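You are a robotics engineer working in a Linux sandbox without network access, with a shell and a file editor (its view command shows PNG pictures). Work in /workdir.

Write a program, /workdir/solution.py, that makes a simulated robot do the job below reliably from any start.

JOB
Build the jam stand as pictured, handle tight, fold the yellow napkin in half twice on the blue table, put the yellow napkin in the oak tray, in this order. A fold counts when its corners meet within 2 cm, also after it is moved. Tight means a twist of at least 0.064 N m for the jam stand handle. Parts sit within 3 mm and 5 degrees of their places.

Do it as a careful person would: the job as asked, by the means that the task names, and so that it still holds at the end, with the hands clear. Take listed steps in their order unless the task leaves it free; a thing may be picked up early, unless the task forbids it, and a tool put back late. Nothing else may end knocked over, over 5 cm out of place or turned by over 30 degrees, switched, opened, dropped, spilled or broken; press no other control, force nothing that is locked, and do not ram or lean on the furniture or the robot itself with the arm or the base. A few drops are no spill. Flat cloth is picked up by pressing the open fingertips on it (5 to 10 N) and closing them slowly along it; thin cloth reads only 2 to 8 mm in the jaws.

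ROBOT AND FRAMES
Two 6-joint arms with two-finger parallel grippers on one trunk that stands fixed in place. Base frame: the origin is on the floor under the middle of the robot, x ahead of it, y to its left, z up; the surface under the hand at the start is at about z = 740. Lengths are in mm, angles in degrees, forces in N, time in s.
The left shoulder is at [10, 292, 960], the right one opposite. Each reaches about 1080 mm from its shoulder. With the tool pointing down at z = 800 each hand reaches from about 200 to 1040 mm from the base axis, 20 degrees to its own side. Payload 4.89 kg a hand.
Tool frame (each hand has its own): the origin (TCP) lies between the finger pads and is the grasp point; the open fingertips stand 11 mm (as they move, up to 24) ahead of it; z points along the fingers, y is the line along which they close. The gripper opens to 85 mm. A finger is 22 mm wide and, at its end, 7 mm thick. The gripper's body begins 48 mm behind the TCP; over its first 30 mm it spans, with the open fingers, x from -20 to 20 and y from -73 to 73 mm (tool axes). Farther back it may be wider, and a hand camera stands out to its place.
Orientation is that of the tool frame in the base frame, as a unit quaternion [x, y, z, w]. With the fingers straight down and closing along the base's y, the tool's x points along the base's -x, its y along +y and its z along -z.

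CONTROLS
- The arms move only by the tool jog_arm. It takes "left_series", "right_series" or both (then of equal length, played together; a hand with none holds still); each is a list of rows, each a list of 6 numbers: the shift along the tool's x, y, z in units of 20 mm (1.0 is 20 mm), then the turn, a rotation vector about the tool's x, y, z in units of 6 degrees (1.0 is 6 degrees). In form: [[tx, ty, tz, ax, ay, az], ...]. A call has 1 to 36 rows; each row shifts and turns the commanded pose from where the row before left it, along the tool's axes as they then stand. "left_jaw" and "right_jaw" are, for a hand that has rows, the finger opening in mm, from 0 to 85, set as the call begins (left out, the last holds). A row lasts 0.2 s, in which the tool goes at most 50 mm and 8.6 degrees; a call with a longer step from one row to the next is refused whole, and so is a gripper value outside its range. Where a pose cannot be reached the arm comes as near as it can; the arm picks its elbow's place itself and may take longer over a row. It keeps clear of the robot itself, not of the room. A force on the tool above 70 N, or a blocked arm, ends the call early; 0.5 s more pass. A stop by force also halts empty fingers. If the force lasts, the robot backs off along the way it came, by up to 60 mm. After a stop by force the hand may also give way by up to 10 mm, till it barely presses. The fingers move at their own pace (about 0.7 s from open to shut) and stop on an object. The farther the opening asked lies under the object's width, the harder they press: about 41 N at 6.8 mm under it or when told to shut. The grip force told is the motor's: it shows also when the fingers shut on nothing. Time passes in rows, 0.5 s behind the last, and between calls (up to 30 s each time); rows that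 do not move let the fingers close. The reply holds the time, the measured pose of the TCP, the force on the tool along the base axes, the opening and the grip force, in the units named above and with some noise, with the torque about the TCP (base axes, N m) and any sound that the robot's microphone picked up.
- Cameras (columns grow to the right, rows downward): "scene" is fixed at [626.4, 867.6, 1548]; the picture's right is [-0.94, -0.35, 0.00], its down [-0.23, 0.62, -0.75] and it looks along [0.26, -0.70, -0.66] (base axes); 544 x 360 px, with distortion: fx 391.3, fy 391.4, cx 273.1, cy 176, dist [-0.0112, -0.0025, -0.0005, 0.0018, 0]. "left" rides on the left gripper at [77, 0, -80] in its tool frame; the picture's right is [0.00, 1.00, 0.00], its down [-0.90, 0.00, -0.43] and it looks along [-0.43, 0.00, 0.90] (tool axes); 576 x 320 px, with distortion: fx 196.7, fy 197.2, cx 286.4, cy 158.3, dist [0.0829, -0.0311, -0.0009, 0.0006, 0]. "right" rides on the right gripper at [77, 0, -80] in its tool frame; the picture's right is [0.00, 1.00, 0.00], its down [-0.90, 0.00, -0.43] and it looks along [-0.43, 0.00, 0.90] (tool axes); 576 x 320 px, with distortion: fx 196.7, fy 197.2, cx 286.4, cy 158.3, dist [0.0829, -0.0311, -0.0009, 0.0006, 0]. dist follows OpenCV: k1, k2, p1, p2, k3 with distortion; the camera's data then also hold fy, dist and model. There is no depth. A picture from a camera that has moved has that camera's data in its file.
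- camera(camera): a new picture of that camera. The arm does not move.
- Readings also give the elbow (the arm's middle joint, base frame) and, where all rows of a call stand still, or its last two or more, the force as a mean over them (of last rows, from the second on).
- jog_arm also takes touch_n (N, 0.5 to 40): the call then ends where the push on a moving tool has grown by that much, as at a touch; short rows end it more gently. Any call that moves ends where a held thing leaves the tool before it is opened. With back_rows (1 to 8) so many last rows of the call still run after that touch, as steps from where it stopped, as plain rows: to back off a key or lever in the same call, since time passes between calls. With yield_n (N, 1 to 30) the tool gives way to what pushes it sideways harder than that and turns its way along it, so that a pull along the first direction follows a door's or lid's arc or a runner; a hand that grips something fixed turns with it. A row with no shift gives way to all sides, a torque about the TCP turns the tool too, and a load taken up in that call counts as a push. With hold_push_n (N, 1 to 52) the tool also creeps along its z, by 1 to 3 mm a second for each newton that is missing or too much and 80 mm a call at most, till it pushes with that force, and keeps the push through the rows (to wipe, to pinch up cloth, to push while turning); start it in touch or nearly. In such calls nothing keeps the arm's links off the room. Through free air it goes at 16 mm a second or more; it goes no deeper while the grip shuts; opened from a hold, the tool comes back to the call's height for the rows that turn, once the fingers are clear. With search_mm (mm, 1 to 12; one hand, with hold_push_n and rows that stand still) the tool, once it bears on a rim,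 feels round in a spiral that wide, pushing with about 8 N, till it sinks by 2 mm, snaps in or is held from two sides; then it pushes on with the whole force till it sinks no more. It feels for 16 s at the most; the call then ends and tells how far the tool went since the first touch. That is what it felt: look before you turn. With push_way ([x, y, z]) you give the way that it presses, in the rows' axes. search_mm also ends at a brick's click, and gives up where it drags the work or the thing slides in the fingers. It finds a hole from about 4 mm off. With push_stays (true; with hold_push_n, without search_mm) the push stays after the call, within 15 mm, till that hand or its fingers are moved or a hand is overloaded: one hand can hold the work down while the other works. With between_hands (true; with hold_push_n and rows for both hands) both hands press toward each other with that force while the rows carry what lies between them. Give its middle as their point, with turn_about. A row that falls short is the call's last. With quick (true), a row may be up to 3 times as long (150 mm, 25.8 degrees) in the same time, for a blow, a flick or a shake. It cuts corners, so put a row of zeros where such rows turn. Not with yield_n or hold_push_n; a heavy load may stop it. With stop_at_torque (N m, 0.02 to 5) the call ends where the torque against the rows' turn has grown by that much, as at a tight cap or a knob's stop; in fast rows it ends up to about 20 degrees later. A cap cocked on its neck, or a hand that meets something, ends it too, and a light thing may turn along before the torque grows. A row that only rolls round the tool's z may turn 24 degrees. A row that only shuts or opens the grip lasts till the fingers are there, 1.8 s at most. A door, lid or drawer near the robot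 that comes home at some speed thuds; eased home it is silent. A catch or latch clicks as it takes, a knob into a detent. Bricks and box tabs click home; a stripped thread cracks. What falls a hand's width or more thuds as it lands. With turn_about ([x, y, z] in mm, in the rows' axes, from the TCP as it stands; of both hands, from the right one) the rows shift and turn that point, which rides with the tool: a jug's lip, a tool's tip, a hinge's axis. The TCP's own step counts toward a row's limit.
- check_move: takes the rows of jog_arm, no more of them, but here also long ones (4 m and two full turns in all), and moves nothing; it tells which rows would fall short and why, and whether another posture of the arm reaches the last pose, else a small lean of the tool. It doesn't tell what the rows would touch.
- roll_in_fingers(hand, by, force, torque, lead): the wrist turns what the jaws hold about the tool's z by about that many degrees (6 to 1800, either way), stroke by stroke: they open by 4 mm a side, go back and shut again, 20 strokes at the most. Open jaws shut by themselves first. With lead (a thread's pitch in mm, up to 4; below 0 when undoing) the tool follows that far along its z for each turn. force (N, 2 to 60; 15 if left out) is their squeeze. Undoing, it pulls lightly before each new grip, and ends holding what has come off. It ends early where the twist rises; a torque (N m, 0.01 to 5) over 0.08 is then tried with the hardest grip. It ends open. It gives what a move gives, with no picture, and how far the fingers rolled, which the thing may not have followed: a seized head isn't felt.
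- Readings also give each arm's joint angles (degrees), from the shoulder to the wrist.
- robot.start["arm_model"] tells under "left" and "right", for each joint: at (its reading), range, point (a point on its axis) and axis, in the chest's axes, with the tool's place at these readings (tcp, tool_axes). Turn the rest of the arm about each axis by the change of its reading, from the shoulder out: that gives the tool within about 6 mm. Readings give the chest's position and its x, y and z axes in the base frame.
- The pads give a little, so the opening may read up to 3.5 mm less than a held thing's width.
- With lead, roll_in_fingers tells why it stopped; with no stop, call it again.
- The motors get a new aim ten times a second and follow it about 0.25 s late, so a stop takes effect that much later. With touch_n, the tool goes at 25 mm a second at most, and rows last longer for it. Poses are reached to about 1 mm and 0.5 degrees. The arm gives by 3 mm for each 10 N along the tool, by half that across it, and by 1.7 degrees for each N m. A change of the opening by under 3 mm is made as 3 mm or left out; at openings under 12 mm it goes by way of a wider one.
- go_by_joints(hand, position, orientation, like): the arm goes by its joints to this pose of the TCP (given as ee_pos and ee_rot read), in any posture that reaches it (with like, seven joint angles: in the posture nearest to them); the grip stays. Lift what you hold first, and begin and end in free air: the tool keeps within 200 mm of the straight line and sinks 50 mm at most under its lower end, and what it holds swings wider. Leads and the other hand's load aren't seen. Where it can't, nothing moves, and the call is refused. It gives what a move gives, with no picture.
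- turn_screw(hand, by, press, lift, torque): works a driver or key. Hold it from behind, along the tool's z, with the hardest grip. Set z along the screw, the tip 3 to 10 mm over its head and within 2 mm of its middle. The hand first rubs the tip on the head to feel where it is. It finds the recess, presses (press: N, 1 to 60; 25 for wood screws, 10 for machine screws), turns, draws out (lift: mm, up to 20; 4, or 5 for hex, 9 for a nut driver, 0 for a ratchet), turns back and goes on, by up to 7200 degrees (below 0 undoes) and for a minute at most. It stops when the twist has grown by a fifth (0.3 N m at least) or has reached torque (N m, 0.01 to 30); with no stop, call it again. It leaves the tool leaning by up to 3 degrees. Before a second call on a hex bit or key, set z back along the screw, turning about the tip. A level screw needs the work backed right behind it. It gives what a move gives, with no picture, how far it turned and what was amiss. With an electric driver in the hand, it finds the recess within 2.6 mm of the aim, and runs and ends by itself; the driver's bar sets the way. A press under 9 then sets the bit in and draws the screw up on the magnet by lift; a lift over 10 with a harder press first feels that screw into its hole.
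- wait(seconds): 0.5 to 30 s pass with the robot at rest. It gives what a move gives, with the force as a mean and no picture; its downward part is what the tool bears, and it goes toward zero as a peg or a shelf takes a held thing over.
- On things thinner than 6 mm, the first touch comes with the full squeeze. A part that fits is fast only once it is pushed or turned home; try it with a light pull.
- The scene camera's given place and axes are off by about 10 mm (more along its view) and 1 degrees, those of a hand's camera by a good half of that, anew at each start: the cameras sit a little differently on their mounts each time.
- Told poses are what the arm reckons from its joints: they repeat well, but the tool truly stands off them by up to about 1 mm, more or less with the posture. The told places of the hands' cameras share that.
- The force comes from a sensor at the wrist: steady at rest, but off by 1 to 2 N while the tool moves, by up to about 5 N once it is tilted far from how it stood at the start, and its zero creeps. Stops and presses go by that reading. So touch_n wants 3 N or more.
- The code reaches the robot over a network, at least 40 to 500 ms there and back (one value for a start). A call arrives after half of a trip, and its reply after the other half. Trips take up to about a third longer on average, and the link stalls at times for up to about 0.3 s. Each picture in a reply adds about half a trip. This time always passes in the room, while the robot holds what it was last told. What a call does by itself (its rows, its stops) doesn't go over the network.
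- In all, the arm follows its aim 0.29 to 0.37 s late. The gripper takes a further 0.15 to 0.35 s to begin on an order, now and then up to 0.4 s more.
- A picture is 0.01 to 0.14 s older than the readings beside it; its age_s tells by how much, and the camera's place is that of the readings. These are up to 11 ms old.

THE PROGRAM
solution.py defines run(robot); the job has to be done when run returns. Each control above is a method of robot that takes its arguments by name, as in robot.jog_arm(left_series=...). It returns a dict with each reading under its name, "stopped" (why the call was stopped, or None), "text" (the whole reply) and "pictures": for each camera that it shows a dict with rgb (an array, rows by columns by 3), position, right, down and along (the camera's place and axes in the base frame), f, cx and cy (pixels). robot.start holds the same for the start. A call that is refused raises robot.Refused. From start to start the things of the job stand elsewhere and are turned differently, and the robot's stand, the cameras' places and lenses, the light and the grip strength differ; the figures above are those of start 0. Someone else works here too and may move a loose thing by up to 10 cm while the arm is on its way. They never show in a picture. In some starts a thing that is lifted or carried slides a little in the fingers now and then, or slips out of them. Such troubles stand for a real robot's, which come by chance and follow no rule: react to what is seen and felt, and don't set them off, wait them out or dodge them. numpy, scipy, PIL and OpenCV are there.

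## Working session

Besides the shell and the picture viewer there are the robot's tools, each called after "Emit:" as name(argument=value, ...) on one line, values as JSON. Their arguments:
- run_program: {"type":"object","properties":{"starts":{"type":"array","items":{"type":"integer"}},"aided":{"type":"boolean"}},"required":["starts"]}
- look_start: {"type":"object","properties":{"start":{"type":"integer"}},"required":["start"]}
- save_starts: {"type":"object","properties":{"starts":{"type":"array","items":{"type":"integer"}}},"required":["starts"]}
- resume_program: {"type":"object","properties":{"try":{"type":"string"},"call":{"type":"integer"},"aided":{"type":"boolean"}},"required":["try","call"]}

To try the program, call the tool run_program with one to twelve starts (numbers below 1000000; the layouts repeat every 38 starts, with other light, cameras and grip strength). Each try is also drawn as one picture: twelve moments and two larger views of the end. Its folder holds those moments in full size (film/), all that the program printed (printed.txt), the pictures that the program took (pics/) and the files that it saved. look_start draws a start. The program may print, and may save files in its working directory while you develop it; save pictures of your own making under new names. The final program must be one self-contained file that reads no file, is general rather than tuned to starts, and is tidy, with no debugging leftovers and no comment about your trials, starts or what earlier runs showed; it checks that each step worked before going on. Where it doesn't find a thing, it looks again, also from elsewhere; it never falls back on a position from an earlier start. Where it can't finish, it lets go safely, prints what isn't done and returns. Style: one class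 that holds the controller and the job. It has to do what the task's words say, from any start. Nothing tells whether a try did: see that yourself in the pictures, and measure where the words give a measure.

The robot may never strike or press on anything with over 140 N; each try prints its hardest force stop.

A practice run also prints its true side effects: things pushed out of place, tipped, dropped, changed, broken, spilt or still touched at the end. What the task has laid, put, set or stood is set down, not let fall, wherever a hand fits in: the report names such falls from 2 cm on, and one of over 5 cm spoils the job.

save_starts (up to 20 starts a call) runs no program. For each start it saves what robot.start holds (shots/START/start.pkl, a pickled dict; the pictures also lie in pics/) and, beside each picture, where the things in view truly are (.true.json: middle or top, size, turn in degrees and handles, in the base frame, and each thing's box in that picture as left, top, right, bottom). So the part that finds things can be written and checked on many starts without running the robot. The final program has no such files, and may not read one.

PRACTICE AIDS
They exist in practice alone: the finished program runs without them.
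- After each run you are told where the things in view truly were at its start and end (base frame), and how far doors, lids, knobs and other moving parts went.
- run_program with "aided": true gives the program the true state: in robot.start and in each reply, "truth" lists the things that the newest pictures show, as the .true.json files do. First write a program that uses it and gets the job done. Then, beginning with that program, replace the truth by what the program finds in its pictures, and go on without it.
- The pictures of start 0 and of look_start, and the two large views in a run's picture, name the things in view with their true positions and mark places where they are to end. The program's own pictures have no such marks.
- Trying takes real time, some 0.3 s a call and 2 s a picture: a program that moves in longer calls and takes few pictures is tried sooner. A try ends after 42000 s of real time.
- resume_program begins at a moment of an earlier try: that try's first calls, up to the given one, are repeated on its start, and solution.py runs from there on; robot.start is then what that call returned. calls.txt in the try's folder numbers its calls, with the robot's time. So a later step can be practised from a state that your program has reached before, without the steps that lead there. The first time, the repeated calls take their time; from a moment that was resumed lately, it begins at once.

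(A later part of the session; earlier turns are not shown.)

```bash
cd /workdir; wc -l src/*.py; cat src/a_head.py src/b_vision.py
```

```text
  171 src/a_head.py
  300 src/b_vision.py
  177 src/c_move.py
  132 src/d_find.py
  341 src/e_stand.py
  182 src/f_napkin.py
   13 src/g_run.py
    3 src/z_end.py
 1319 total
"""Builds the jam stand, folds the napkin in half twice and lays it in the tray.

Lengths are in mm, angles in degrees, forces in N. The place of a thing is [x, y, z, yaw],
with z at its foot. The pose of a hand is (position of the TCP, rotation matrix).
"""
from contextlib import suppress
from types import SimpleNamespace

import cv2
import numpy as np
from scipy.ndimage import gaussian_filter, gaussian_filter1d
from scipy.optimize import least_squares
from scipy.spatial.transform import Rotation, Slerp

TABLE = 740.0
UP = np.array([0.0, 0.0, 1.0])
DOWN = np.diag([-1.0, 1.0, -1.0])
CAMERA = np.array([77.0, 0.0, -80.0])
CAMERA_AXES = np.array([[0.0, 1.0, 0.0], [-0.9, 0.0, -0.43], [-0.43, 0.0, 0.9]])
HANDS = ('left', 'right')
SIDE = {'left': 1, 'right': -1}
STILL = [0.0] * 6
# How far the arm gives: for each N along the tool's axes, and for each N m.
GIVE, TWIST_GIVE = (0.15, 0.15, 0.3), 1.7


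def turn_by(vector):
    return Rotation.from_rotvec(vector, degrees=True).as_matrix()


def spin(axis, angle):
    return turn_by(unit(axis) * angle)


def rx(angle):
    return spin((1, 0, 0), angle)


def ry(angle):
    return spin((0, 1, 0), angle)


def rz(angle):
    return spin((0, 0, 1), angle)


def unit(vector):
    return np.asarray(vector, float) / np.linalg.norm(vector, axis=-1, keepdims=True)


def apart(a, b):
    """Level distance between two points or places."""
    return np.hypot(a[0] - b[0], a[1] - b[1])


def askew(R, S):
    """Angle between two turns."""
    return np.degrees(Rotation.from_matrix(R.T @ S).magnitude())


def wrap(angle, period):
    return (angle + period / 2) % period - period / 2


def shifted(place, offset):
    """The place that lies at an offset in the axes of another one."""
    return np.r_[place[:3] + rz(place[3]) @ offset, place[3]]


def solid(*levels, straight=(0, 0)):
    """Corners of a convex body from (height, radius) levels, round or with straight sides."""
    return np.array([rz(90 * quarter + angle)[:, 0] * radius + (x * straight[0] / 2, y * straight[1] / 2, height)
                     for height, radius in levels
                     for quarter, (x, y) in enumerate(((1, 1), (-1, 1), (-1, -1), (1, -1)))
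                     for angle in range(0, 91, 10)])


def shape(bodies, colour, contrast, level, period=0, face=None):
    """A thing to look for: its convex bodies, its colour, the contrast that shows its outline best, the
    height of its widest part, its symmetry in yaw and, if only one face stands out, the bodies of that face."""
    return SimpleNamespace(bodies=bodies, colour=colour, contrast=contrast, level=level, period=period,
                           face=face or bodies)


def lying(middle, slope, height, grip, width, pitch):
    """How a part lies: where its middle is from its foot, the slope and the height of its axis. And how it is
    taken to be stood up: how far from its foot, its width there, and the angle between it and the fingers."""
    return SimpleNamespace(middle=middle, slope=slope, height=height, grip=grip, width=width, pitch=pitch)


def laid(bodies, name):
    """The bodies of a part that lies along x, with its middle at the origin and its foot toward -x."""
    part = LYING[name]
    return [(body - part.middle * UP) @ ry(90 - part.slope).T + part.height * UP for body in bodies]


# The parts and their number. The base is long in y, the spoon block in x.
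PARTS = {'base': 1, 'block': 1, 'handle': 1, 'marmalade': 1, 'raspberry': 1, 'lid': 2, 'spoon': 2}
BASE_TOP, RECESS_FLOOR, HOLE_FLOOR, STUD, THREAD = 22, 13, 6, 9, 3
RECESS_AT, HOLE_AT, BLOCK_HOLE_AT, POT_HEIGHT, LID_PLUG, KNOB_AT = 53, 32, 26, 60, 6, 111
HANDLE = [solid((0, 8), (11, 8), (18, 5)), solid((18, 5), (93, 5)), solid((93, 5), (99, 14), (112, 14), (116, 9))]
OVAL = solid(*[(99 - 17 * np.cos(angle), 12.2 * np.sin(angle)) for angle in np.linspace(0, np.pi, 9)])
SPOON = [solid((0, 4.5), (45, 6), (64, 5.8), (84, 3.7)), np.c_[0.6 * np.maximum(OVAL[:, 0], 0) - 3.6, OVAL[:, 1:]]]
POT, JAM = [solid((0, 28), (POT_HEIGHT, 28))], [solid((4, 24), (44, 24))]
LID = [solid((LID_PLUG, 28), (9, 28)), solid((0, 9), (27, 9), (29, 6))]

# The seats of the parts, those of the base in the order of the leaflet, and how deep they are.
SEATS = {'base': [('handle', (0, 0, BASE_TOP)),
                  ('marmalade', (0, RECESS_AT, RECESS_FLOOR)),
                  ('raspberry', (0, -RECESS_AT, RECESS_FLOOR)),
                  ('lid', (0, RECESS_AT, RECESS_FLOOR + POT_HEIGHT - LID_PLUG)),
                  ('lid', (0, -RECESS_AT, RECESS_FLOOR + POT_HEIGHT - LID_PLUG)),
                  ('spoon', (HOLE_AT, 0, HOLE_FLOOR)),
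                  ('spoon', (-HOLE_AT, 0, HOLE_FLOOR))],
         'block': [('spoon', (-BLOCK_HOLE_AT, 0, HOLE_FLOOR)),
                   ('spoon', (BLOCK_HOLE_AT, 0, HOLE_FLOOR))]}
DEPTHS = {'handle': STUD - THREAD, 'marmalade': BASE_TOP - RECESS_FLOOR, 'raspberry': BASE_TOP - RECESS_FLOOR,
          'lid': LID_PLUG, 'spoon': BASE_TOP - HOLE_FLOOR}

# How standing parts are taken: height of the grip, opening before it, width in the jaws.
GRIPS = {'marmalade': (57, 72, 56), 'raspberry': (57, 72, 56), 'lid': (39, 35, 17.6), 'spoon': (106, 40, 23.7)}
LYING = {'handle': lying(58, 3.4, 11.3, 70, 9.7, 72), 'spoon': lying(58, 0, 6, 60, 11.7, 72),
         'marmalade': lying(24, 0, 28, 38, 56, 45), 'raspberry': lying(24, 0, 28, 38, 56, 45)}

SHAPES = {
    'base': shape([solid((2, 45), (4, 47), (19, 47), (BASE_TOP, 45), straight=(0, 92))], 'walnut', 'dark', 22, 180),
    'block': shape([solid((0, 1), (22, 1), straight=(98, 38))], 'ash', 'tint', 22, 180),
    'handle': shape(HANDLE, 'steel', 'odd', 112),
    'marmalade': shape(POT, 'marmalade', 'red glow', 44, face=[solid((44, 24))]),
    'raspberry': shape(POT, 'raspberry', 'red glow', 44, face=[solid((44, 24))]),
    'lid': shape(LID, 'beech', 'glow', 9),
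    'spoon': shape(SPOON, 'beech', 'glow', 99, 180),
    'lying handle': shape(laid(HANDLE, 'handle'), 'steel', 'odd', 11, 360),
    'lying marmalade': shape(laid(POT, 'marmalade'), 'marmalade', 'red', 28, 360, laid(JAM, 'marmalade')),
    'lying raspberry': shape(laid(POT, 'raspberry'), 'raspberry', 'red', 28, 360, laid(JAM, 'raspberry')),
    'lying spoon': shape(laid(SPOON, 'spoon'), 'beech', 'tint', 6, 360),
    'tray': shape([solid((0, 18), (35, 22), straight=(216, 216))], 'oak', 'tint', 35, 90),
}
# The shapes in which each part may be found loose on the table.
FORMS = {part: [part] * (part not in ('handle', 'spoon')) + ['lying ' + part] * (part in LYING) for part in PARTS}

# The napkin is pinched with this opening, so far inside its hem, which takes up so much of its length.
PINCH, PINCH_INSET, GATHER = 42, 9, 16
# Its corners are laid so far over the table's edge. There all layers are taken, so far from the hem and from the table.
OVERHANG, INSET, EDGE_GAP = 16, 15, 2.5

# Spots of the table over which the right hand looks for the parts.
LOOKOUTS = [(745, -340), (900, -400), (720, -500), (900, -200), (680, -200), (780, -40)]


class Job:
    """The controller of both arms and the job that they do."""

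    class Hitch(Exception):
        """A step did not go as it should."""

    def __init__(self, robot):
        self.robot = robot
        self.reply = robot.start
        self.aim = {hand: self.pose(hand) for hand in HANDS}
        self.idle_wrench = {hand: self.wrench(hand) for hand in HANDS}
        self.mounting = {hand: np.zeros(6) for hand in HANDS}
        self.blue = {}
        self.loose = {form: [] for forms in FORMS.values() for form in forms}
        self.riders = {'base': [], 'block': list(SEATS['block'])}
        self.held = None
        self.tight = False
        self.napkin = None
        self.table_edge = None
        self.crest = None

    # ---- Seeing ----

    def look(self, hand):
        return self.make_view(hand, self.robot.camera(camera=hand)['pictures'][hand])

    def make_view(self, hand, picture):
        """A picture with its camera, the pixels not hidden by the fingers and its colour classes."""
        view = SimpleNamespace(
            rgb=picture['rgb'].astype(np.float32), lens=picture['dist'],
            focal=np.array([picture['f'], picture['fy']]), centre=np.array([picture['cx'], picture['cy']]),
            told=(np.array(picture['position']), np.array([picture[k] for k in ('right', 'down', 'along')]).T))
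        self.mount(view, self.mounting[hand])
        view.free = ~self.cover(view, self.fingers(hand))
        self.classify(hand, view)
        return view

    def fingers(self, hand):
        """Convex bodies round the fingers of a hand as they now stand."""
        p, R = self.pose(hand)
        half, tip = self.width(hand) / 2, self.tip(self.width(hand))
        pad = [(14, half - 3, tip + 4), (14, half + 12, tip + 4), (16, half - 4, tip - 45), (16, half + 22, tip - 45)]
        links = [(18, half - 4, tip - 38), (18, half + 26, tip - 30), (22, 0, -52), (22, half + 42, -42)]
        return [p + np.array([(edge * x, side * y, z) for x, y, z in corners for edge in (1, -1)]) @ R.T
                for corners in (pad, links) for side in (1, -1)]

    def classify(self, hand, view):
        """Sorts the pixels by their colour against that of the blue table, allowing for red lost by overexposure."""
        smooth = cv2.GaussianBlur(view.rgb, (0, 0), 0.7)
        logs, clipped = np.log(smooth + 8), smooth > 248
        tones = np.dstack([logs[..., 0] - logs[..., 2], logs[..., 0] - logs[..., 1], logs.mean(2)])
        view.blank = clipped[..., 0] & clipped[..., 2]
        if hand not in self.blue:
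            found, seen = self.sample(view, tones, self.grid(view.eye, 450, TABLE, 8), view.free & ~clipped[..., 2])
            found = found[seen & (found[..., 0] > -0.7)]
            self.blue[hand] = np.median(found[found[:, 0] < np.percentile(found[:, 0], 8) + 0.12], 0)
        blue = self.blue[hand]
        warm, red, light = np.moveaxis(tones - blue, 2, 0)
        r, g, b = np.moveaxis((view.rgb + 8) * np.float32(np.exp([-blue[0], blue[1] - blue[0], 0])), 2, 0)
        scale, tint = np.float32(np.exp(blue[2])), np.tanh(np.log(r / b) / 0.6)
        around = (np.float32(cv2.medianBlur(np.uint8(tint * 120 + 128), 61)) - 128) / 120
        view.contrasts = {'tint': tint, 'odd': np.tanh((tint - around) / 0.22), 'glow': (r - b) / scale,
                          'dark': -b / scale, 'red': np.log(r / g), 'red glow': (r - g) / scale}
        lost = clipped[..., 0] * np.maximum((warm - red) / 0.54 - warm, 0)
        plain, restored = self.colours(warm, red, light), self.colours(warm + lost, red + lost, light)
        view.colours = {name: np.float32(plain[name] | restored[name]) for name in plain}

    @staticmethod
    def colours(warm, red, light):
        """Masks of the materials, from the logs of red over blue, of red over green and of the brightness."""
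        return {
            'table': abs(warm) < 0.25,
            'steel': (warm > 0.1) & (warm < 0.36) & (light > -0.6),
            'walnut': (warm > 0.36) & (warm < 1) & (red > 0.52 * warm) & (red < 0.8 * warm) & (light < 0.25),
            'marmalade': ((warm > 1.2) & (red > 0.55) & (red < 0.62 * warm)
                          | (warm > 0.5) & (red > 0.55 * warm) & (red < 0.8 * warm) & (light > 0.05)),
            'raspberry': (warm > 0.3) & (red > 0.82 * warm),
            'beech': (warm > 0.62) & (warm < 1.02) & (abs(red - 0.46 * warm) < 0.045),
            'ash': (warm > 0.42) & (warm < 0.95) & (abs(red - 0.47 * warm) < 0.045),
            'oak': (warm > 0.72) & (warm < 1.3) & (abs(red - 0.435 * warm) < 0.055),
            'yellow': (warm > 0.8) & (red < 0.16 + 0.2 * warm),
            'cloth': (warm > 0.33) & (red < 0.16 + 0.2 * warm) & (light > -0.6)}

    @staticmethod
    def mount(view, error):
        """Places the camera of a view, given the shift and turn by which it is off its told place."""
        view.eye = view.told[0] + view.told[1] @ error[:3]
        view.axes = view.told[1] @ turn_by(error[3:])

    @staticmethod
    def project(view, points):
        """Pixels of points in the base frame; far outside the picture where they can't be in it."""
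        local = (points - view.eye) @ view.axes
        x, y = np.moveaxis(local[..., :2] / np.maximum(local[..., 2:], 1), -1, 0)
        k1, k2, p1, p2, k3 = view.lens
        r = np.minimum(x * x + y * y, 2.8)
        gain = 1 + r * (k1 + r * (k2 + r * k3))
        bent = np.stack([x * gain + 2 * p1 * x * y + p2 * (r + 2 * x * x),
                         y * gain + 2 * p2 * x * y + p1 * (r + 2 * y * y)], -1)
        return np.clip(bent * view.focal + view.centre, -9999, 9999).astype(np.float32)

    def cover(self, view, bodies):
        """The pixels that convex bodies cover."""
        mask = np.zeros(view.rgb.shape[:2], np.uint8)
        for body in bodies:
            cv2.fillConvexPoly(mask, cv2.convexHull(np.int32(self.project(view, body) * 8)), 1, shift=3)
        return mask > 0

    def sample(self, view, image, points, free=None):
        """Values of an image at a table of points, and which of these are in sight."""
        pixels = self.project(view, points)
        free = view.free if free is None else free
        return (cv2.remap(image, pixels, None, cv2.INTER_LINEAR, borderMode=cv2.BORDER_REPLICATE),
                cv2.remap(np.uint8(free), pixels, None, cv2.INTER_NEAREST) > 0)

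    @staticmethod
    def grid(centre, half, z, step):
        steps = np.arange(-half, half + step / 2, step)
        x, y = np.meshgrid(centre[0] + steps, centre[1] + steps, indexing='ij')
        return np.dstack([x, y, np.full_like(x, z)])

    @staticmethod
    def placed(bodies, place):
        return [body @ rz(place[3]).T + place[:3] for body in bodies]

    def outline(self, view, bodies):
        """Points all round the silhouettes of convex bodies, with their outward normals."""
        points, normals = [], []
        for body in bodies:
            local = (body - view.eye) @ view.axes
            flat = np.float32(local[:, :2] / local[:, 2:] * view.focal)
            hull = cv2.convexHull(flat, returnPoints=False)[:, 0]
            hull = np.r_[hull, hull[0]]
            run = np.r_[0, np.cumsum(np.linalg.norm(np.diff(flat[hull], axis=0), axis=1))]
            stops = np.arange(1, run[-1], max(2, run[-1] / 200))
            before, at, after = (np.transpose([np.interp(stops + d, run, c) for c in body[hull].T]) for d in (-1, 0, 1))
            normal = unit(np.cross(after - before, at - view.eye))
            points.append(at)
            normals.append(normal * np.sign(((at - body.mean(0)) * normal).sum(1))[:, None])
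        return np.vstack(points), np.vstack(normals)

    def fit(self, view, name, guess, hidden=(), play=(20, 20, 0, 20), reach=7):
        """Moves a shape onto the edges in a view.

        hidden: bodies that may stand in front of it. play: how far each number of the guess may be off.
        Returns the place, the share of the outline that is in sight, and the share of that on an edge.
        """
        kind, place, grow = SHAPES[name], np.array(guess, float), 0.0
        free = view.free & (cv2.dilate(np.uint8(self.cover(view, hidden)), np.ones((5, 5), np.uint8)) == 0)
        image = view.contrasts[kind.contrast]
        stiff = 4 / np.maximum(np.r_[np.multiply(play, (1, 1, 1, kind.period > 0)), 1], 1e-3) ** 2
        for span in (reach, reach / 2 + 1, 3, 2.5):
            bodies = self.placed(kind.face, place)
            if ((np.vstack(bodies) - view.eye) @ view.axes[:, 2]).min() < 20:
                return place, 0.0, 0.0
            points, normals = self.outline(view, bodies)
            pixel = np.linalg.norm(points - view.eye, axis=1).mean() / view.focal[0]
            margin, count = 10, int(4 * span / pixel) + 1
            offsets = np.arange(-count - margin, count + margin + 1) * pixel / 4 + grow
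            values, seen = self.sample(view, image, points[:, None] + offsets[:, None] * normals[:, None], free)
            outer = self.sample(view, image, (points + 2 * pixel * normals)[None], ~self.cover(view, bodies))[1][0]
            inner = ~outer & self.sample(view, image, points[None], np.ones_like(free))[1][0]
            seen = seen.all(1) & outer
            sight = seen.sum() / max((~inner).sum(), 1)
            if seen.sum() < 12:
                return place, 0.0, 0.0
            fall = -gaussian_filter1d(values[seen], 3, axis=1, order=1)[:, margin:-margin]
            best, sharp = fall.argmax(1), fall.max(1)
            real = (best > 0) & (best < 2 * count) & (sharp > max(0.25 * np.median(sharp), 0.006))
            if real.sum() < 10:
                return place, sight, 0.0
            off, normals, arms = offsets[margin + best[real]], normals[seen][real], points[seen][real] - place[:3]
            rates = np.c_[normals, np.radians(np.cross(arms, normals)[:, 2]), np.ones(len(off))]
            weights = np.ones(len(off))
            for k in range(8):
                change = np.linalg.solve(rates.T * weights @ rates + np.diag(stiff),
                                         rates.T * weights @ off - stiff * np.r_[place - guess, 0])
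                miss = off - rates @ change
                weights = 1 / (1 + (miss / max(0.4 * pixel, span / 2 ** k)) ** 2)
            place, grow = place + change[:4], np.clip(change[4], -2, 2)
        return place, sight, (abs(miss + change[4] - grow) < max(0.8, 0.8 * pixel)).sum() / seen.sum()

    def candidates(self, view, name, centre, reach, z=TABLE):
        """Rough places, with scores, where a patch of a thing's colour has its form."""
        kind = SHAPES[name]
        size = np.linalg.norm(np.vstack(kind.face)[:, :2], axis=1).max()
        step = max(2.0, size / 40)
        half = int((size + 12) / step) + 1
        points = self.grid(centre, reach + size, z + kind.level, step)
        own, seen = self.sample(view, view.colours[kind.colour], points)
        seen = np.float32(seen)
        rim = cv2.getStructuringElement(cv2.MORPH_ELLIPSE, (2 * int(max(10 / step, 3)) + 1,) * 2)
        yaws, scores = np.arange(0, max(kind.period, 1), 6), []

        def share(kernel):
            total, count = (cv2.filter2D(image, -1, kernel / kernel.sum(), borderType=cv2.BORDER_CONSTANT)
                            for image in (own * seen, seen))
            return total / np.maximum(count, 0.7)

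        for yaw in yaws:
            inside = np.zeros((2 * half + 1,) * 2, np.uint8)
            for body in self.placed(kind.face, np.array([0, 0, 0, yaw])):
                cv2.fillConvexPoly(inside, cv2.convexHull(np.int32((body[:, 1::-1] / step + half) * 8)), 1, shift=3)
            scores.append(share(inside) - share(cv2.dilate(inside, rim) - inside))
        score, turn, found = np.max(scores, 0), yaws[np.argmax(scores, 0)], []
        score[abs(points[..., :2] - centre[:2]).max(2) > reach] = 0
        while score.max() > 0.27 and len(found) < 4:
            at = np.unravel_index(score.argmax(), score.shape)
            found.append((np.r_[points[at], turn[at]] - [0, 0, kind.level, 0], score[at]))
            score[np.linalg.norm(points - points[at], axis=2) < min(1.5 * size, 60)] = 0
        return found

    def bowl(self, view, due, contrast):
        """The place of a spoon's bowl straight below the camera, or the due place if that is unclear.

        The two ends of its patch give its line, the bulge between them tells its back from its hollow.
        """
        points = self.grid(due, 30, due[2] + SHAPES['spoon'].level, 0.25)
        image = cv2.GaussianBlur(self.sample(view, view.contrasts[contrast], points)[0], (0, 0), 2)
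        near = np.linalg.norm(points[..., :2] - due[:2], axis=2) < 14
        peak, found = np.unravel_index((cv2.GaussianBlur(image, (0, 0), 8) * near).argmax(), image.shape), []
        for level in np.linspace(np.percentile(image, 75), image[peak], 30):
            labels = cv2.connectedComponents(np.uint8(image >= level))[1]
            patch = points[labels == labels[peak]][:, :2]
            across, along = (patch @ np.linalg.eigh(np.cov(patch.T, bias=True))[1]).T
            ends = along.min(), along.max()
            if 21 < np.ptp(along) < 28 and np.ptp(across) < 16:
                a, b = (patch[abs(along - end) < 6].mean(0) for end in ends)
                yaw = due[3] + wrap(np.degrees(np.arctan2(a[0] - b[0], b[1] - a[1])) - due[3], 180)
                bulge = patch.mean(0) - np.mean([patch[abs(along - end) < 3].mean(0) for end in ends], 0)
                found.append(np.r_[(a + b) / 2, due[2], yaw + 180 * (bulge @ rz(yaw)[:2, 0] < -0.25)])
        return found[len(found) // 2] if found else due

    def from_above(self, views, colour, points):
        """For points on a level, the share of the views that see a colour there, and how many see them."""
        votes, count = np.zeros((2,) + points.shape[:2])
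        for view in views:
            values, seen = self.sample(view, view.colours[colour], points, view.free & ~view.blank)
            seen &= np.linalg.norm(points - view.eye, axis=2) < 2.2 * (view.eye[2] - points[..., 2])
            votes += values * seen
            count += seen
        return votes / np.maximum(count, 1), count

    def cloth(self, views, centre, z=TABLE + 2):
        """The napkin as it lies: the points that it covers, the rectangle round them, and if it is all in sight."""
        points = self.grid(centre, 420, z, 1.5)
        share, count = self.from_above(views, 'cloth', points)
        mask = np.uint8((share > 0.5) & (points[..., 0] > (self.table_edge or 0)))
        narrow, wide = (cv2.morphologyEx(mask, cv2.MORPH_CLOSE, np.ones((size, size), np.uint8)) for size in (3, 17))
        mask = narrow | wide & (cv2.dilate(np.uint8(count == 0), np.ones((5, 5), np.uint8)))
        labels = cv2.connectedComponents(cv2.morphologyEx(mask, cv2.MORPH_OPEN, np.ones((5, 5), np.uint8)))[1]
        yellow = np.bincount(labels.ravel(), (self.from_above(views, 'yellow', points)[0] * (labels > 0)).ravel())
        if yellow.max() < 300:
            return None
        mask = labels == yellow.argmax()
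        border = (cv2.dilate(np.uint8(mask), np.ones((5, 5), np.uint8)) > 0) & ~mask
        covered = points[mask][:, :2]
        yaws = wrap(cv2.minAreaRect(np.float32(covered))[2], 90) + np.arange(-1, 1, 0.1)
        boxes = [(yaw, *np.percentile(covered @ rz(yaw)[:2, :2], [0.2, 99.8], axis=0)) for yaw in yaws]
        yaw, low, high = min(boxes, key=lambda box: (box[2] - box[1]).sum())
        return SimpleNamespace(points=covered, centre=rz(yaw) @ np.r_[(low + high) / 2, z], yaw=yaw,
                               size=(high - low) / 0.996, whole=(count[border] > 0).mean() > 0.97)

    def sightings(self, views, centre, z, search):
        """Directions, in each camera's axes, toward patches of the napkin's check that three views or more show."""
        points, half, tops, rows = self.grid(centre, 220, z, 1.0), 20, [], []
        for view in views:
            top, seen = self.sample(view, np.log((view.rgb[..., 2] + 20) / (view.rgb[..., 0] + 20)), points)
            rays = points - view.eye
            seen &= (rays @ view.axes[:, 2]) * np.linalg.norm(rays, axis=2) / -rays[..., 2] < 520
            tops.append((cv2.GaussianBlur(top, (0, 0), 1.5), seen))
        for i, j in np.mgrid[33:408:24, 33:408:24].reshape(2, -1).T:
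            wide = np.s_[i - half - search:i + half + search + 1, j - half - search:j + half + search + 1]
            showing = [k for k, (_, seen) in enumerate(tops) if seen[wide].all()]
            if len(showing) < 3:
                continue
            patch, row = tops[showing[0]][0][i - half:i + half + 1, j - half:j + half + 1], np.zeros((len(views), 3))
            if patch.std() < 0.08:
                continue
            for k in showing:
                score = cv2.matchTemplate(tops[k][0][wide], patch, cv2.TM_CCOEFF_NORMED)
                a, b = np.unravel_index(score.argmax(), score.shape)
                if score[a, b] > 0.8 and min(a, b) > 0 and max(a, b) < 2 * search:
                    fine = [(c[0] - c[2]) / (2 * (c[0] - 2 * c[1] + c[2]))
                            for c in (score[a - 1:a + 2, b], score[a, b - 1:b + 2])]
                    point = points[i, j] + np.r_[np.add((a, b), fine) - search, 0]
                    row[k] = unit((point - views[k].eye) @ views[k].axes)
            if row.any(1).sum() >= 3:
                rows.append(row)
        return np.array(rows)

    def solve_mounting(self, views, centre):
        """The camera's error at which the sightings of all views meet, or None if they don't."""
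        def misses(error):
            for view in views:
                self.mount(view, error)
            eyes = np.array([view.eye for view in views])
            rays = np.einsum('kab,nkb->nka', np.array([view.axes for view in views]), sightings)
            across = (np.eye(3) - rays[..., None] * rays[..., None, :]) * used[..., None, None]
            meet = np.linalg.solve(across.sum(1), np.einsum('nkab,kb->na', across, eyes)[..., None])[..., 0]
            return np.einsum('nkab,nkb->nka', across, meet[:, None] - eyes)[used], np.median(meet[:, 2])

        def dissent(error):
            for view in views:
                self.mount(view, error)
            share, count = self.from_above(views, 'cloth', self.grid(centre, 260, z, 6))
            return (share * (1 - share) * count).sum()

        z, tilts = TABLE + 1, np.arange(-3.75, 4, 0.75)
        error = min((np.array([0, 0, 0, a, b, 0]) for a in tilts for b in tilts), key=dissent)
        dissent(error)
        for search in (13, 5, 3):
            sightings = self.sightings(views, centre, z, search)
            if len(sightings) < 15:
                return None
            used = sightings.any(2)
            error = least_squares(lambda e: np.r_[misses(e)[0].ravel(), e / [6, 6, 6, 0.6, 0.6, 0.6]],
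                                  error, loss='soft_l1', f_scale=0.5).x
            miss, z = misses(error)
        return error if np.median(np.linalg.norm(miss, axis=1)) < 0.4 and abs(z - TABLE) < 5 else None
```

```bash
cd /workdir; cat src/c_move.py src/d_find.py
```

```text
    # ---- Moving ----

    def pose(self, hand):
        return np.array(self.reply[hand + '_ee_pos']), Rotation.from_quat(self.reply[hand + '_ee_rot']).as_matrix()

    def width(self, hand):
        return self.reply[hand + '_width']

    def wrench(self, hand):
        return np.array([self.reply[hand + '_force'], self.reply[hand + '_torque']])

    @staticmethod
    def tip(opening):
        """How far the fingertips stand ahead of the TCP."""
        return np.interp(opening, [0, 20, 40, 60, 85], [24.5, 24, 22.5, 19, 11])

    def by_tips(self, point, R, opening=0):
        """The pose that puts the middle between the fingertips at a point."""
        return np.asarray(point, float) - self.tip(opening) * R[:, 2], R

    def send(self, control, hands, **arguments):
        """Calls a control and notes the poses from which the next rows start: those measured, less the arm's give."""
        try:
            self.reply = control(**arguments)
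        except self.robot.Refused as refusal:
            raise self.Hitch(str(refusal))
        pressing = self.reply['stopped'] or 'touch_n' in arguments or 'hold_push_n' in arguments
        for hand in hands:
            p, R = self.pose(hand)
            load, way = (self.wrench(hand) - self.idle_wrench[hand])[0], p - self.aim[hand][0]
            if not pressing and (np.linalg.norm(load) < 6 or np.linalg.norm(way) > 20):
                self.idle_wrench[hand] = self.wrench(hand)
            force, torque = self.wrench(hand) - self.idle_wrench[hand]
            self.aim[hand] = p - R @ (force @ R * GIVE), turn_by(-TWIST_GIVE * torque) @ R

    def jog(self, rows, jaw, **options):
        """Plays rows. Tells whether a touch that was asked for ended them; any other stop is a hitch."""
        for hand in rows:
            if jaw is not None:
                options[hand + '_jaw'] = jaw
        for first in range(0, max(map(len, rows.values())), 36):
            series = {hand + '_series': rows[hand][first:first + 36] for hand in rows}
            self.send(self.robot.jog_arm, rows, **series, **options)
            stop = self.reply['stopped']
            if stop and 'touch_n' in options and 'changed by as much' in stop:
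                return True
            if stop:
                raise self.Hitch(stop)
        return False

    def move(self, ways, jaw=None, step=40.0, pause=0, **options):
        """Moves hands together along straight lines through their lists of poses, pausing so many rows at each."""
        rows, now = {hand: [] for hand in ways}, dict(self.aim)
        for poses in zip(*ways.values()):
            legs = {}
            for hand, (p, R) in zip(ways, poses):
                start, S = now[hand]
                now[hand] = np.asarray(p, float), S if R is None else R
                legs[hand] = S, now[hand][0] - start, Rotation.from_matrix(S.T @ now[hand][1]).as_rotvec(degrees=True)
            count = 1 + int(max(max(np.linalg.norm(shift) / step, np.linalg.norm(turn) / 8)
                                for _, shift, turn in legs.values()))
            for hand, (S, shift, turn) in legs.items():
                for k in range(count):
                    R = S @ turn_by(turn * k / count)
                    rows[hand].append((np.r_[shift @ R / 20, turn / 6] / count).tolist())
                rows[hand] += [STILL] * pause
        if self.jog({hand: rows[hand] + [STILL] * (not pause) for hand in ways}, jaw, **options):
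            return True
        for hand in ways:
            p, R = self.pose(hand)
            if np.linalg.norm(p - now[hand][0]) > 10 or askew(R, now[hand][1]) > 6:
                raise self.Hitch(f'the {hand} hand did not get to its aim')
        return False

    def go(self, hand, p, R=None, **options):
        return self.move({hand: [(p, R)]}, **options)

    def stay(self, hands, jaw=None, rows=3, **options):
        self.jog({hand: [STILL] * rows for hand in hands}, jaw, **options)

    def joints(self, hand, p, R):
        """The six angles with which an arm takes a pose in its usual posture, or None."""
        model, joints = self.robot.start['arm_model'][hand], [0, 1, 3, 4, 5, 6]
        chest = np.array(self.robot.start['chest axes']).T
        p, R = (p - np.array(self.robot.start['chest position'])) @ chest, chest.T @ R
        home = np.array(model['at'])[joints]
        angles = home + (0, 0, 0, 0, 0, np.degrees(np.arctan2(R[0, 1] + R[1, 0], R[1, 1] - R[0, 0])))
        for _ in range(60):
            turn, shift, points, axes = np.eye(3), np.zeros(3), [], []
            for k, angle in zip(joints, angles - home):
                point, joint = np.array(model['point'][k]), spin(model['axis'][k], angle)
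                points.append(turn @ point + shift)
                axes.append(turn @ unit(model['axis'][k]))
                turn, shift = turn @ joint, shift + turn @ (point - joint @ point)
            tcp, tool = turn @ model['tcp'] + shift, turn @ np.array(model['tool_axes']).T
            error = np.r_[(p - tcp) / 200, Rotation.from_matrix(R @ tool.T).as_rotvec()]
            if abs(error).max() < 2e-3:
                return np.r_[angles[:5], wrap(angles[5], 360)]
            rates = np.vstack([np.cross(axes, tcp - points).T / 200, np.transpose(axes)])
            change = rates.T @ np.linalg.solve(rates @ rates.T + 1e-3 * np.eye(6), error)
            angles += np.degrees(change * min(1, 0.4 / abs(change).max()))
            angles[2] = max(angles[2], 2)
        return None

    def reaches(self, hand, p, R, bend=15):
        """Whether an arm can take a pose with its elbow still bent and its wrist clear of its stops."""
        angles = self.joints(hand, p, R)
        return (angles is not None and angles[2] > bend
                and -60 < angles[3] < 268 and 20 < angles[4] < 160 and abs(angles[5]) < 168)

    def room(self, poses, opening, but=None):
        """For each pose, the least gap between the hand, with what it holds, and the things on the table."""
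        half, tip = opening / 2, self.tip(opening)
        finger = [(half + 2, tip - 9, 10), (half + 9, -8, 12), (half + 12, -30, 15), (half / 2 + 32, -55, 20)]
        wrist = [(0, 0, -68, 20), (0, 0, -100, 42), (0, 0, -135, 45), (0, 0, -190, 45), (80, 0, -95, 30)]
        balls = np.array([(0, side * y, z, radius) for side in (1, -1) for y, z, radius in finger] + wrist)
        if self.held:
            corners = np.vstack(self.held_bodies(np.zeros(3), np.eye(3)))[::3]
            balls = np.vstack([balls, np.c_[corners, np.zeros(len(corners))]])
        posts = [(0, 0, 0, 0)]
        for name, place in self.things():
            if but is None or apart(place, but) > 8:
                for body in SHAPES[name].bodies:
                    low, high = body.min(0), body.max(0)
                    radius = (high - low)[:2].min() / 2
                    posts += [np.r_[shifted(place, np.r_[at, high[2]])[:3], radius]
                              for at in np.linspace(low[:2] + radius, high[:2] - radius, 5)]
        posts = np.array(posts)
        gaps = np.array([p + balls[:, :3] @ R.T for p, R in poses])[:, :, None] - posts[:, :3]
        aside = np.maximum(np.linalg.norm(gaps[..., :2], axis=3) - posts[:, 3], 0)
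        return (np.hypot(aside, np.maximum(gaps[..., 2], 0)) - balls[:, 3, None]).min((1, 2))

    def drawn_in(self, hand, p, R, bend):
        """A position, or a nearer one if that is beyond the arm's reach."""
        nearer = (p - (back, 0, 0) for back in range(0, 120, 12))
        return next((point for point in nearer if self.reaches(hand, point, R, bend)), p)

    def raised(self, hand, p, R, z):
        return p if p[2] >= z else self.drawn_in(hand, np.r_[p[:2], z], R, 10)

    def route(self, p, R, opening):
        """The lowest way of the right hand to a pose that passes everything: up, across or round, and down."""
        start, S = self.aim['right']
        roll, last = self.reply['right_joint angles'][6], self.joints('right', p, R)
        turns = [S, R]
        if last is not None and abs(last[5] - roll) > 140:
            turns.insert(1, rz(last[0] - (roll + last[5]) / 2) @ DOWN)
        blend = Slerp(np.linspace(0, 1, len(turns)), Rotation.from_matrix(turns))(np.linspace(0, 1, 26)).as_matrix()
        last_gap = np.clip(self.room([(p, R)], opening)[0] - 3, 5, 20)
        for z in np.arange(min(start[2], p[2], 1000), 1020, 12):
            a, b = self.raised('right', start, S, z), self.raised('right', p, R, z)
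            halfway = self.drawn_in('right', (a + b) / 2, blend[13], 10 + askew(S, R) / 8)
            for detour in (0, 0.25, -0.25, 0.45, -0.45) if self.held else (0,):
                middle = halfway + detour * np.cross(UP, b - a)
                way = np.linspace([a, middle], [middle, b], 13, axis=1).reshape(-1, 3)
                gaps = np.minimum(last_gap + np.linalg.norm(way - p, axis=1) / 4, 20)
                if (self.room(zip(way, blend), opening) > gaps).all() and (
                        not detour or (middle[:2] > (660, -540)).all() and self.reaches('right', middle, blend[13])):
                    return [(a, S), (middle, blend[13]), (b, R), (p, R)]
        return [(a, S), (halfway, blend[13]), (b, R), (p, R)]

    def travel(self, p, R, jaw=None):
        way = self.route(p, R, max(self.width('right'), jaw or 0))
        self.move({'right': way}, jaw, *((30, 2) if self.held else (40, 1)))

    def overlook(self, hand, point, distance, roll=0):
        """A pose whose camera has a point in the middle of the part of its picture that the fingers leave free."""
        for lean in range(-8, 40, 4):
            R = rx(roll) @ ry(-lean) @ DOWN
            p = np.asarray(point[:3], float) - R @ (CAMERA + distance * ry(-8)[:, 2])
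            if self.reaches(hand, p, R, 25):
                break
        return p, R

    def park(self, hand):
        return [(np.array([580, SIDE[hand] * 330, 1040]), DOWN)]

    # ---- Knowing where things are ----

    def calibrate(self, hand):
        """Finds how a hand's camera truly sits, from six views of the napkin's check."""
        side, other = SIDE[hand], HANDS[hand == 'left']
        self.move({other: self.park(other), hand: [((740, side * 60, 1000), DOWN)]}, jaw=85)
        for _ in range(3):
            views = [self.look(hand)]
            napkin = self.cloth(views, (830, 0))
            if napkin is None:
                self.go(hand, self.aim[hand][0] + (0, side * 150, 0))
                continue
            for offset, yaw, pitch in (((-115, 30, 120), 0, -25), ((-45, 70, 130), 75, -10), ((-85, 90, 180), 75, 15),
                                       ((-105, 50, 120), 0, 15), ((-75, 10, 140), -75, 25)):
                self.go(hand, napkin.centre + np.multiply(offset, (1, side, 1)), rz(-side * yaw) @ ry(pitch) @ DOWN)
                views.append(self.look(hand))
            self.go(hand, napkin.centre + (-95, side * 60, 260), DOWN)
            error = self.solve_mounting(views, napkin.centre)
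            if error is not None:
                self.mounting[hand] = error
                return views
        raise self.Hitch(f'the {hand} camera could not be calibrated on the napkin')

    def things(self):
        """Shapes and places of all parts that are known to be on the table."""
        return [thing for name, places in self.loose.items() for place in places
                for thing in [(name, place)] + self.riding(name, place)]

    def riding(self, name, place):
        return [(rider, shifted(place, offset)) for rider, offset in self.riders.get(name, ())]

    def lacking(self, part):
        """How many parts of a kind are neither known to be in a seat nor to be loose on the table."""
        seated = [name for riders in self.riders.values() for name, _ in riders]
        return PARTS[part] - seated.count(part) - sum(len(self.loose[form]) for form in FORMS[part])

    def held_bodies(self, p, R):
        return [p + (self.held.foot + body @ self.held.axes.T) @ R.T for body in SHAPES[self.held.name].bodies]

    def refine(self, view, name, guess, **options):
        """Fits a thing in a view, minding whatever may stand in front of it."""
        level = guess[2] + SHAPES[name].level
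        others = [(other, place) for other, places in self.loose.items() if other != name for place in places]
        others += [rider for other, place in others + [(name, guess)] for rider in self.riding(other, place)]
        hidden = [body for other, place in others if other != name or apart(place, guess) > 12
                  for body in self.placed(SHAPES[other].bodies, place) if body[:, 2].max() > level + 8]
        if self.held:
            hidden += self.held_bodies(*self.pose('right'))
        guesses = [guess]
        if name.startswith('lying'):
            guesses = [shifted(guess, (slide, 0, 0)) + (0, 0, 0, turn) for turn in (0, 180) for slide in (0, -8, 8)]
        elif name == 'spoon':
            guesses = [guess + (0, 0, 0, turn) for turn in range(0, 360, 45)]
        fits = [self.fit(view, name, start, hidden, **options) for start in guesses]
        place, sight, match = max(fits, key=lambda found: found[2])
        if name in ('lying marmalade', 'lying raspberry'):
            place[3] += 180 * self.foot_first(view, name, place)
        place[3] = wrap(place[3], SHAPES[name].period or 360)
        return place, sight, match

    def foot_first(self, view, name, place):
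        """Whether a lying pot is the other way round: the empty glass above its jam shows by a faint tint."""
        this, other = (self.cover(view, self.placed(SHAPES[name].bodies, place + (0, 0, 0, turn))) & view.free
                       for turn in (0, 180))
        tints = [np.median(np.r_[view.contrasts['tint'][end], 0]) for end in (this & ~other, other & ~this)]
        return tints[1] > tints[0]

    def search(self, view, name, centre, reach):
        """The things of a shape that a view shows clearly: how clearly, the shape and the place."""
        found, least = [], 0.55 if name == 'base' and self.riders['base'] else 1
        for guess, score in self.candidates(view, name, np.asarray(centre), reach):
            place, sight, match = self.refine(view, name, guess)
            if sight > 0.5 * least and match > 0.6 and score * match > 0.45 * least:
                found.append((score * match, name, place))
        return sorted(found, key=lambda thing: -thing[0])

    def note_seated(self, view, carrier, seat):
        """Counts a part as being in a seat of the base or the block if a view shows it there."""
        name, due = seat[0], shifted(self.loose[carrier][0], seat[1])
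        place, sight, match = self.refine(view, name, due, play=(10, 10, 0, 10))
        clear, near = (0.42, 6) if name in ('handle', 'spoon') else (0.68, 4.5)
        if sight > 0.3 and match > clear and apart(place, due) < near:
            self.riders[carrier].append(seat)

    def find_more(self, view, part, centre):
        """Looks for what is lacking of a kind of part, in its seats and then on the table."""
        for carrier, seats in SEATS.items():
            for seat in seats:
                if seat[0] == part and self.lacking(part) and self.loose[carrier] and seat not in self.riders[carrier]:
                    self.note_seated(view, carrier, seat)
        found = [thing for form in FORMS[part] if self.lacking(part) for thing in self.search(view, form, centre, 290)]
        for _, form, place in sorted(found, key=lambda thing: -thing[0]):
            if self.lacking(part) and all(part not in other or apart(place, at) > 35 for other, at in self.things()):
                self.loose[form].append(place)

    def survey(self, first):
        """Looks over the parts, from one lookout after another, until each is found where it now is."""
        for x, y in LOOKOUTS[first:] + LOOKOUTS[:first]:
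            self.travel(*self.overlook('right', (x, y, TABLE), 360), jaw=85)
            view = self.look('right')
            for name, places in self.loose.items():
                fits = [(old,) + self.refine(view, name, old) for old in places]
                places[:] = [old if sight < 0.5 else new for old, new, sight, match in fits
                             if sight < 0.3 or match > 0.55]
            for part in filter(self.lacking, PARTS):
                self.find_more(view, part, (x + 60, y))
            if not any(map(self.lacking, PARTS)):
                return
        raise self.Hitch('not found: ' + ', '.join(filter(self.lacking, PARTS)))

    def confirm(self, name, index=0, view=None):
        """Takes a close look at a loose thing just before acting on it."""
        old = self.loose[name][index]
        place, sight, match = self.refine(view or self.look('right'), name, old)
        if sight < 0.08 or match < 0.5:
            raise self.Hitch(f'the {name} is no longer where it was')
        if name == 'base' and apart(place, old) < 4:
            place = old + wrap(place - old, 180) * sight / (sight + 0.5)
        self.loose[name][index] = place
        return place

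    def stance(self, carrier, offset):
        """Looks straight down on the spoon in a hole: its slant, and the angle by which its bowl is turned."""
        due = shifted(self.loose[carrier][0], offset)
        camera = CAMERA + self.mounting['right'][:3] @ CAMERA_AXES * (1, 1, 0)
        poses = [(due[:3] + 226 * UP - R @ camera, R) for R in (rz(due[3] + yaw) @ DOWN for yaw in (0, 45, 90))]
        self.travel(*next((pose for pose in poses if self.reaches('right', *pose)), poses[-1]), jaw=85)
        view = self.look('right')
        due = shifted(self.confirm(carrier, view=view), offset)
        place = self.bowl(view, due, 'glow' if carrier == 'base' else 'tint')
        turned, lean = wrap(place[3] - due[3], 360), np.degrees(apart(place, due) / SHAPES['spoon'].level)
        return spin(np.cross(UP, (place - due)[:3]), lean) if lean > 2.4 else np.eye(3), turned * (abs(turned) > 3.5)
```

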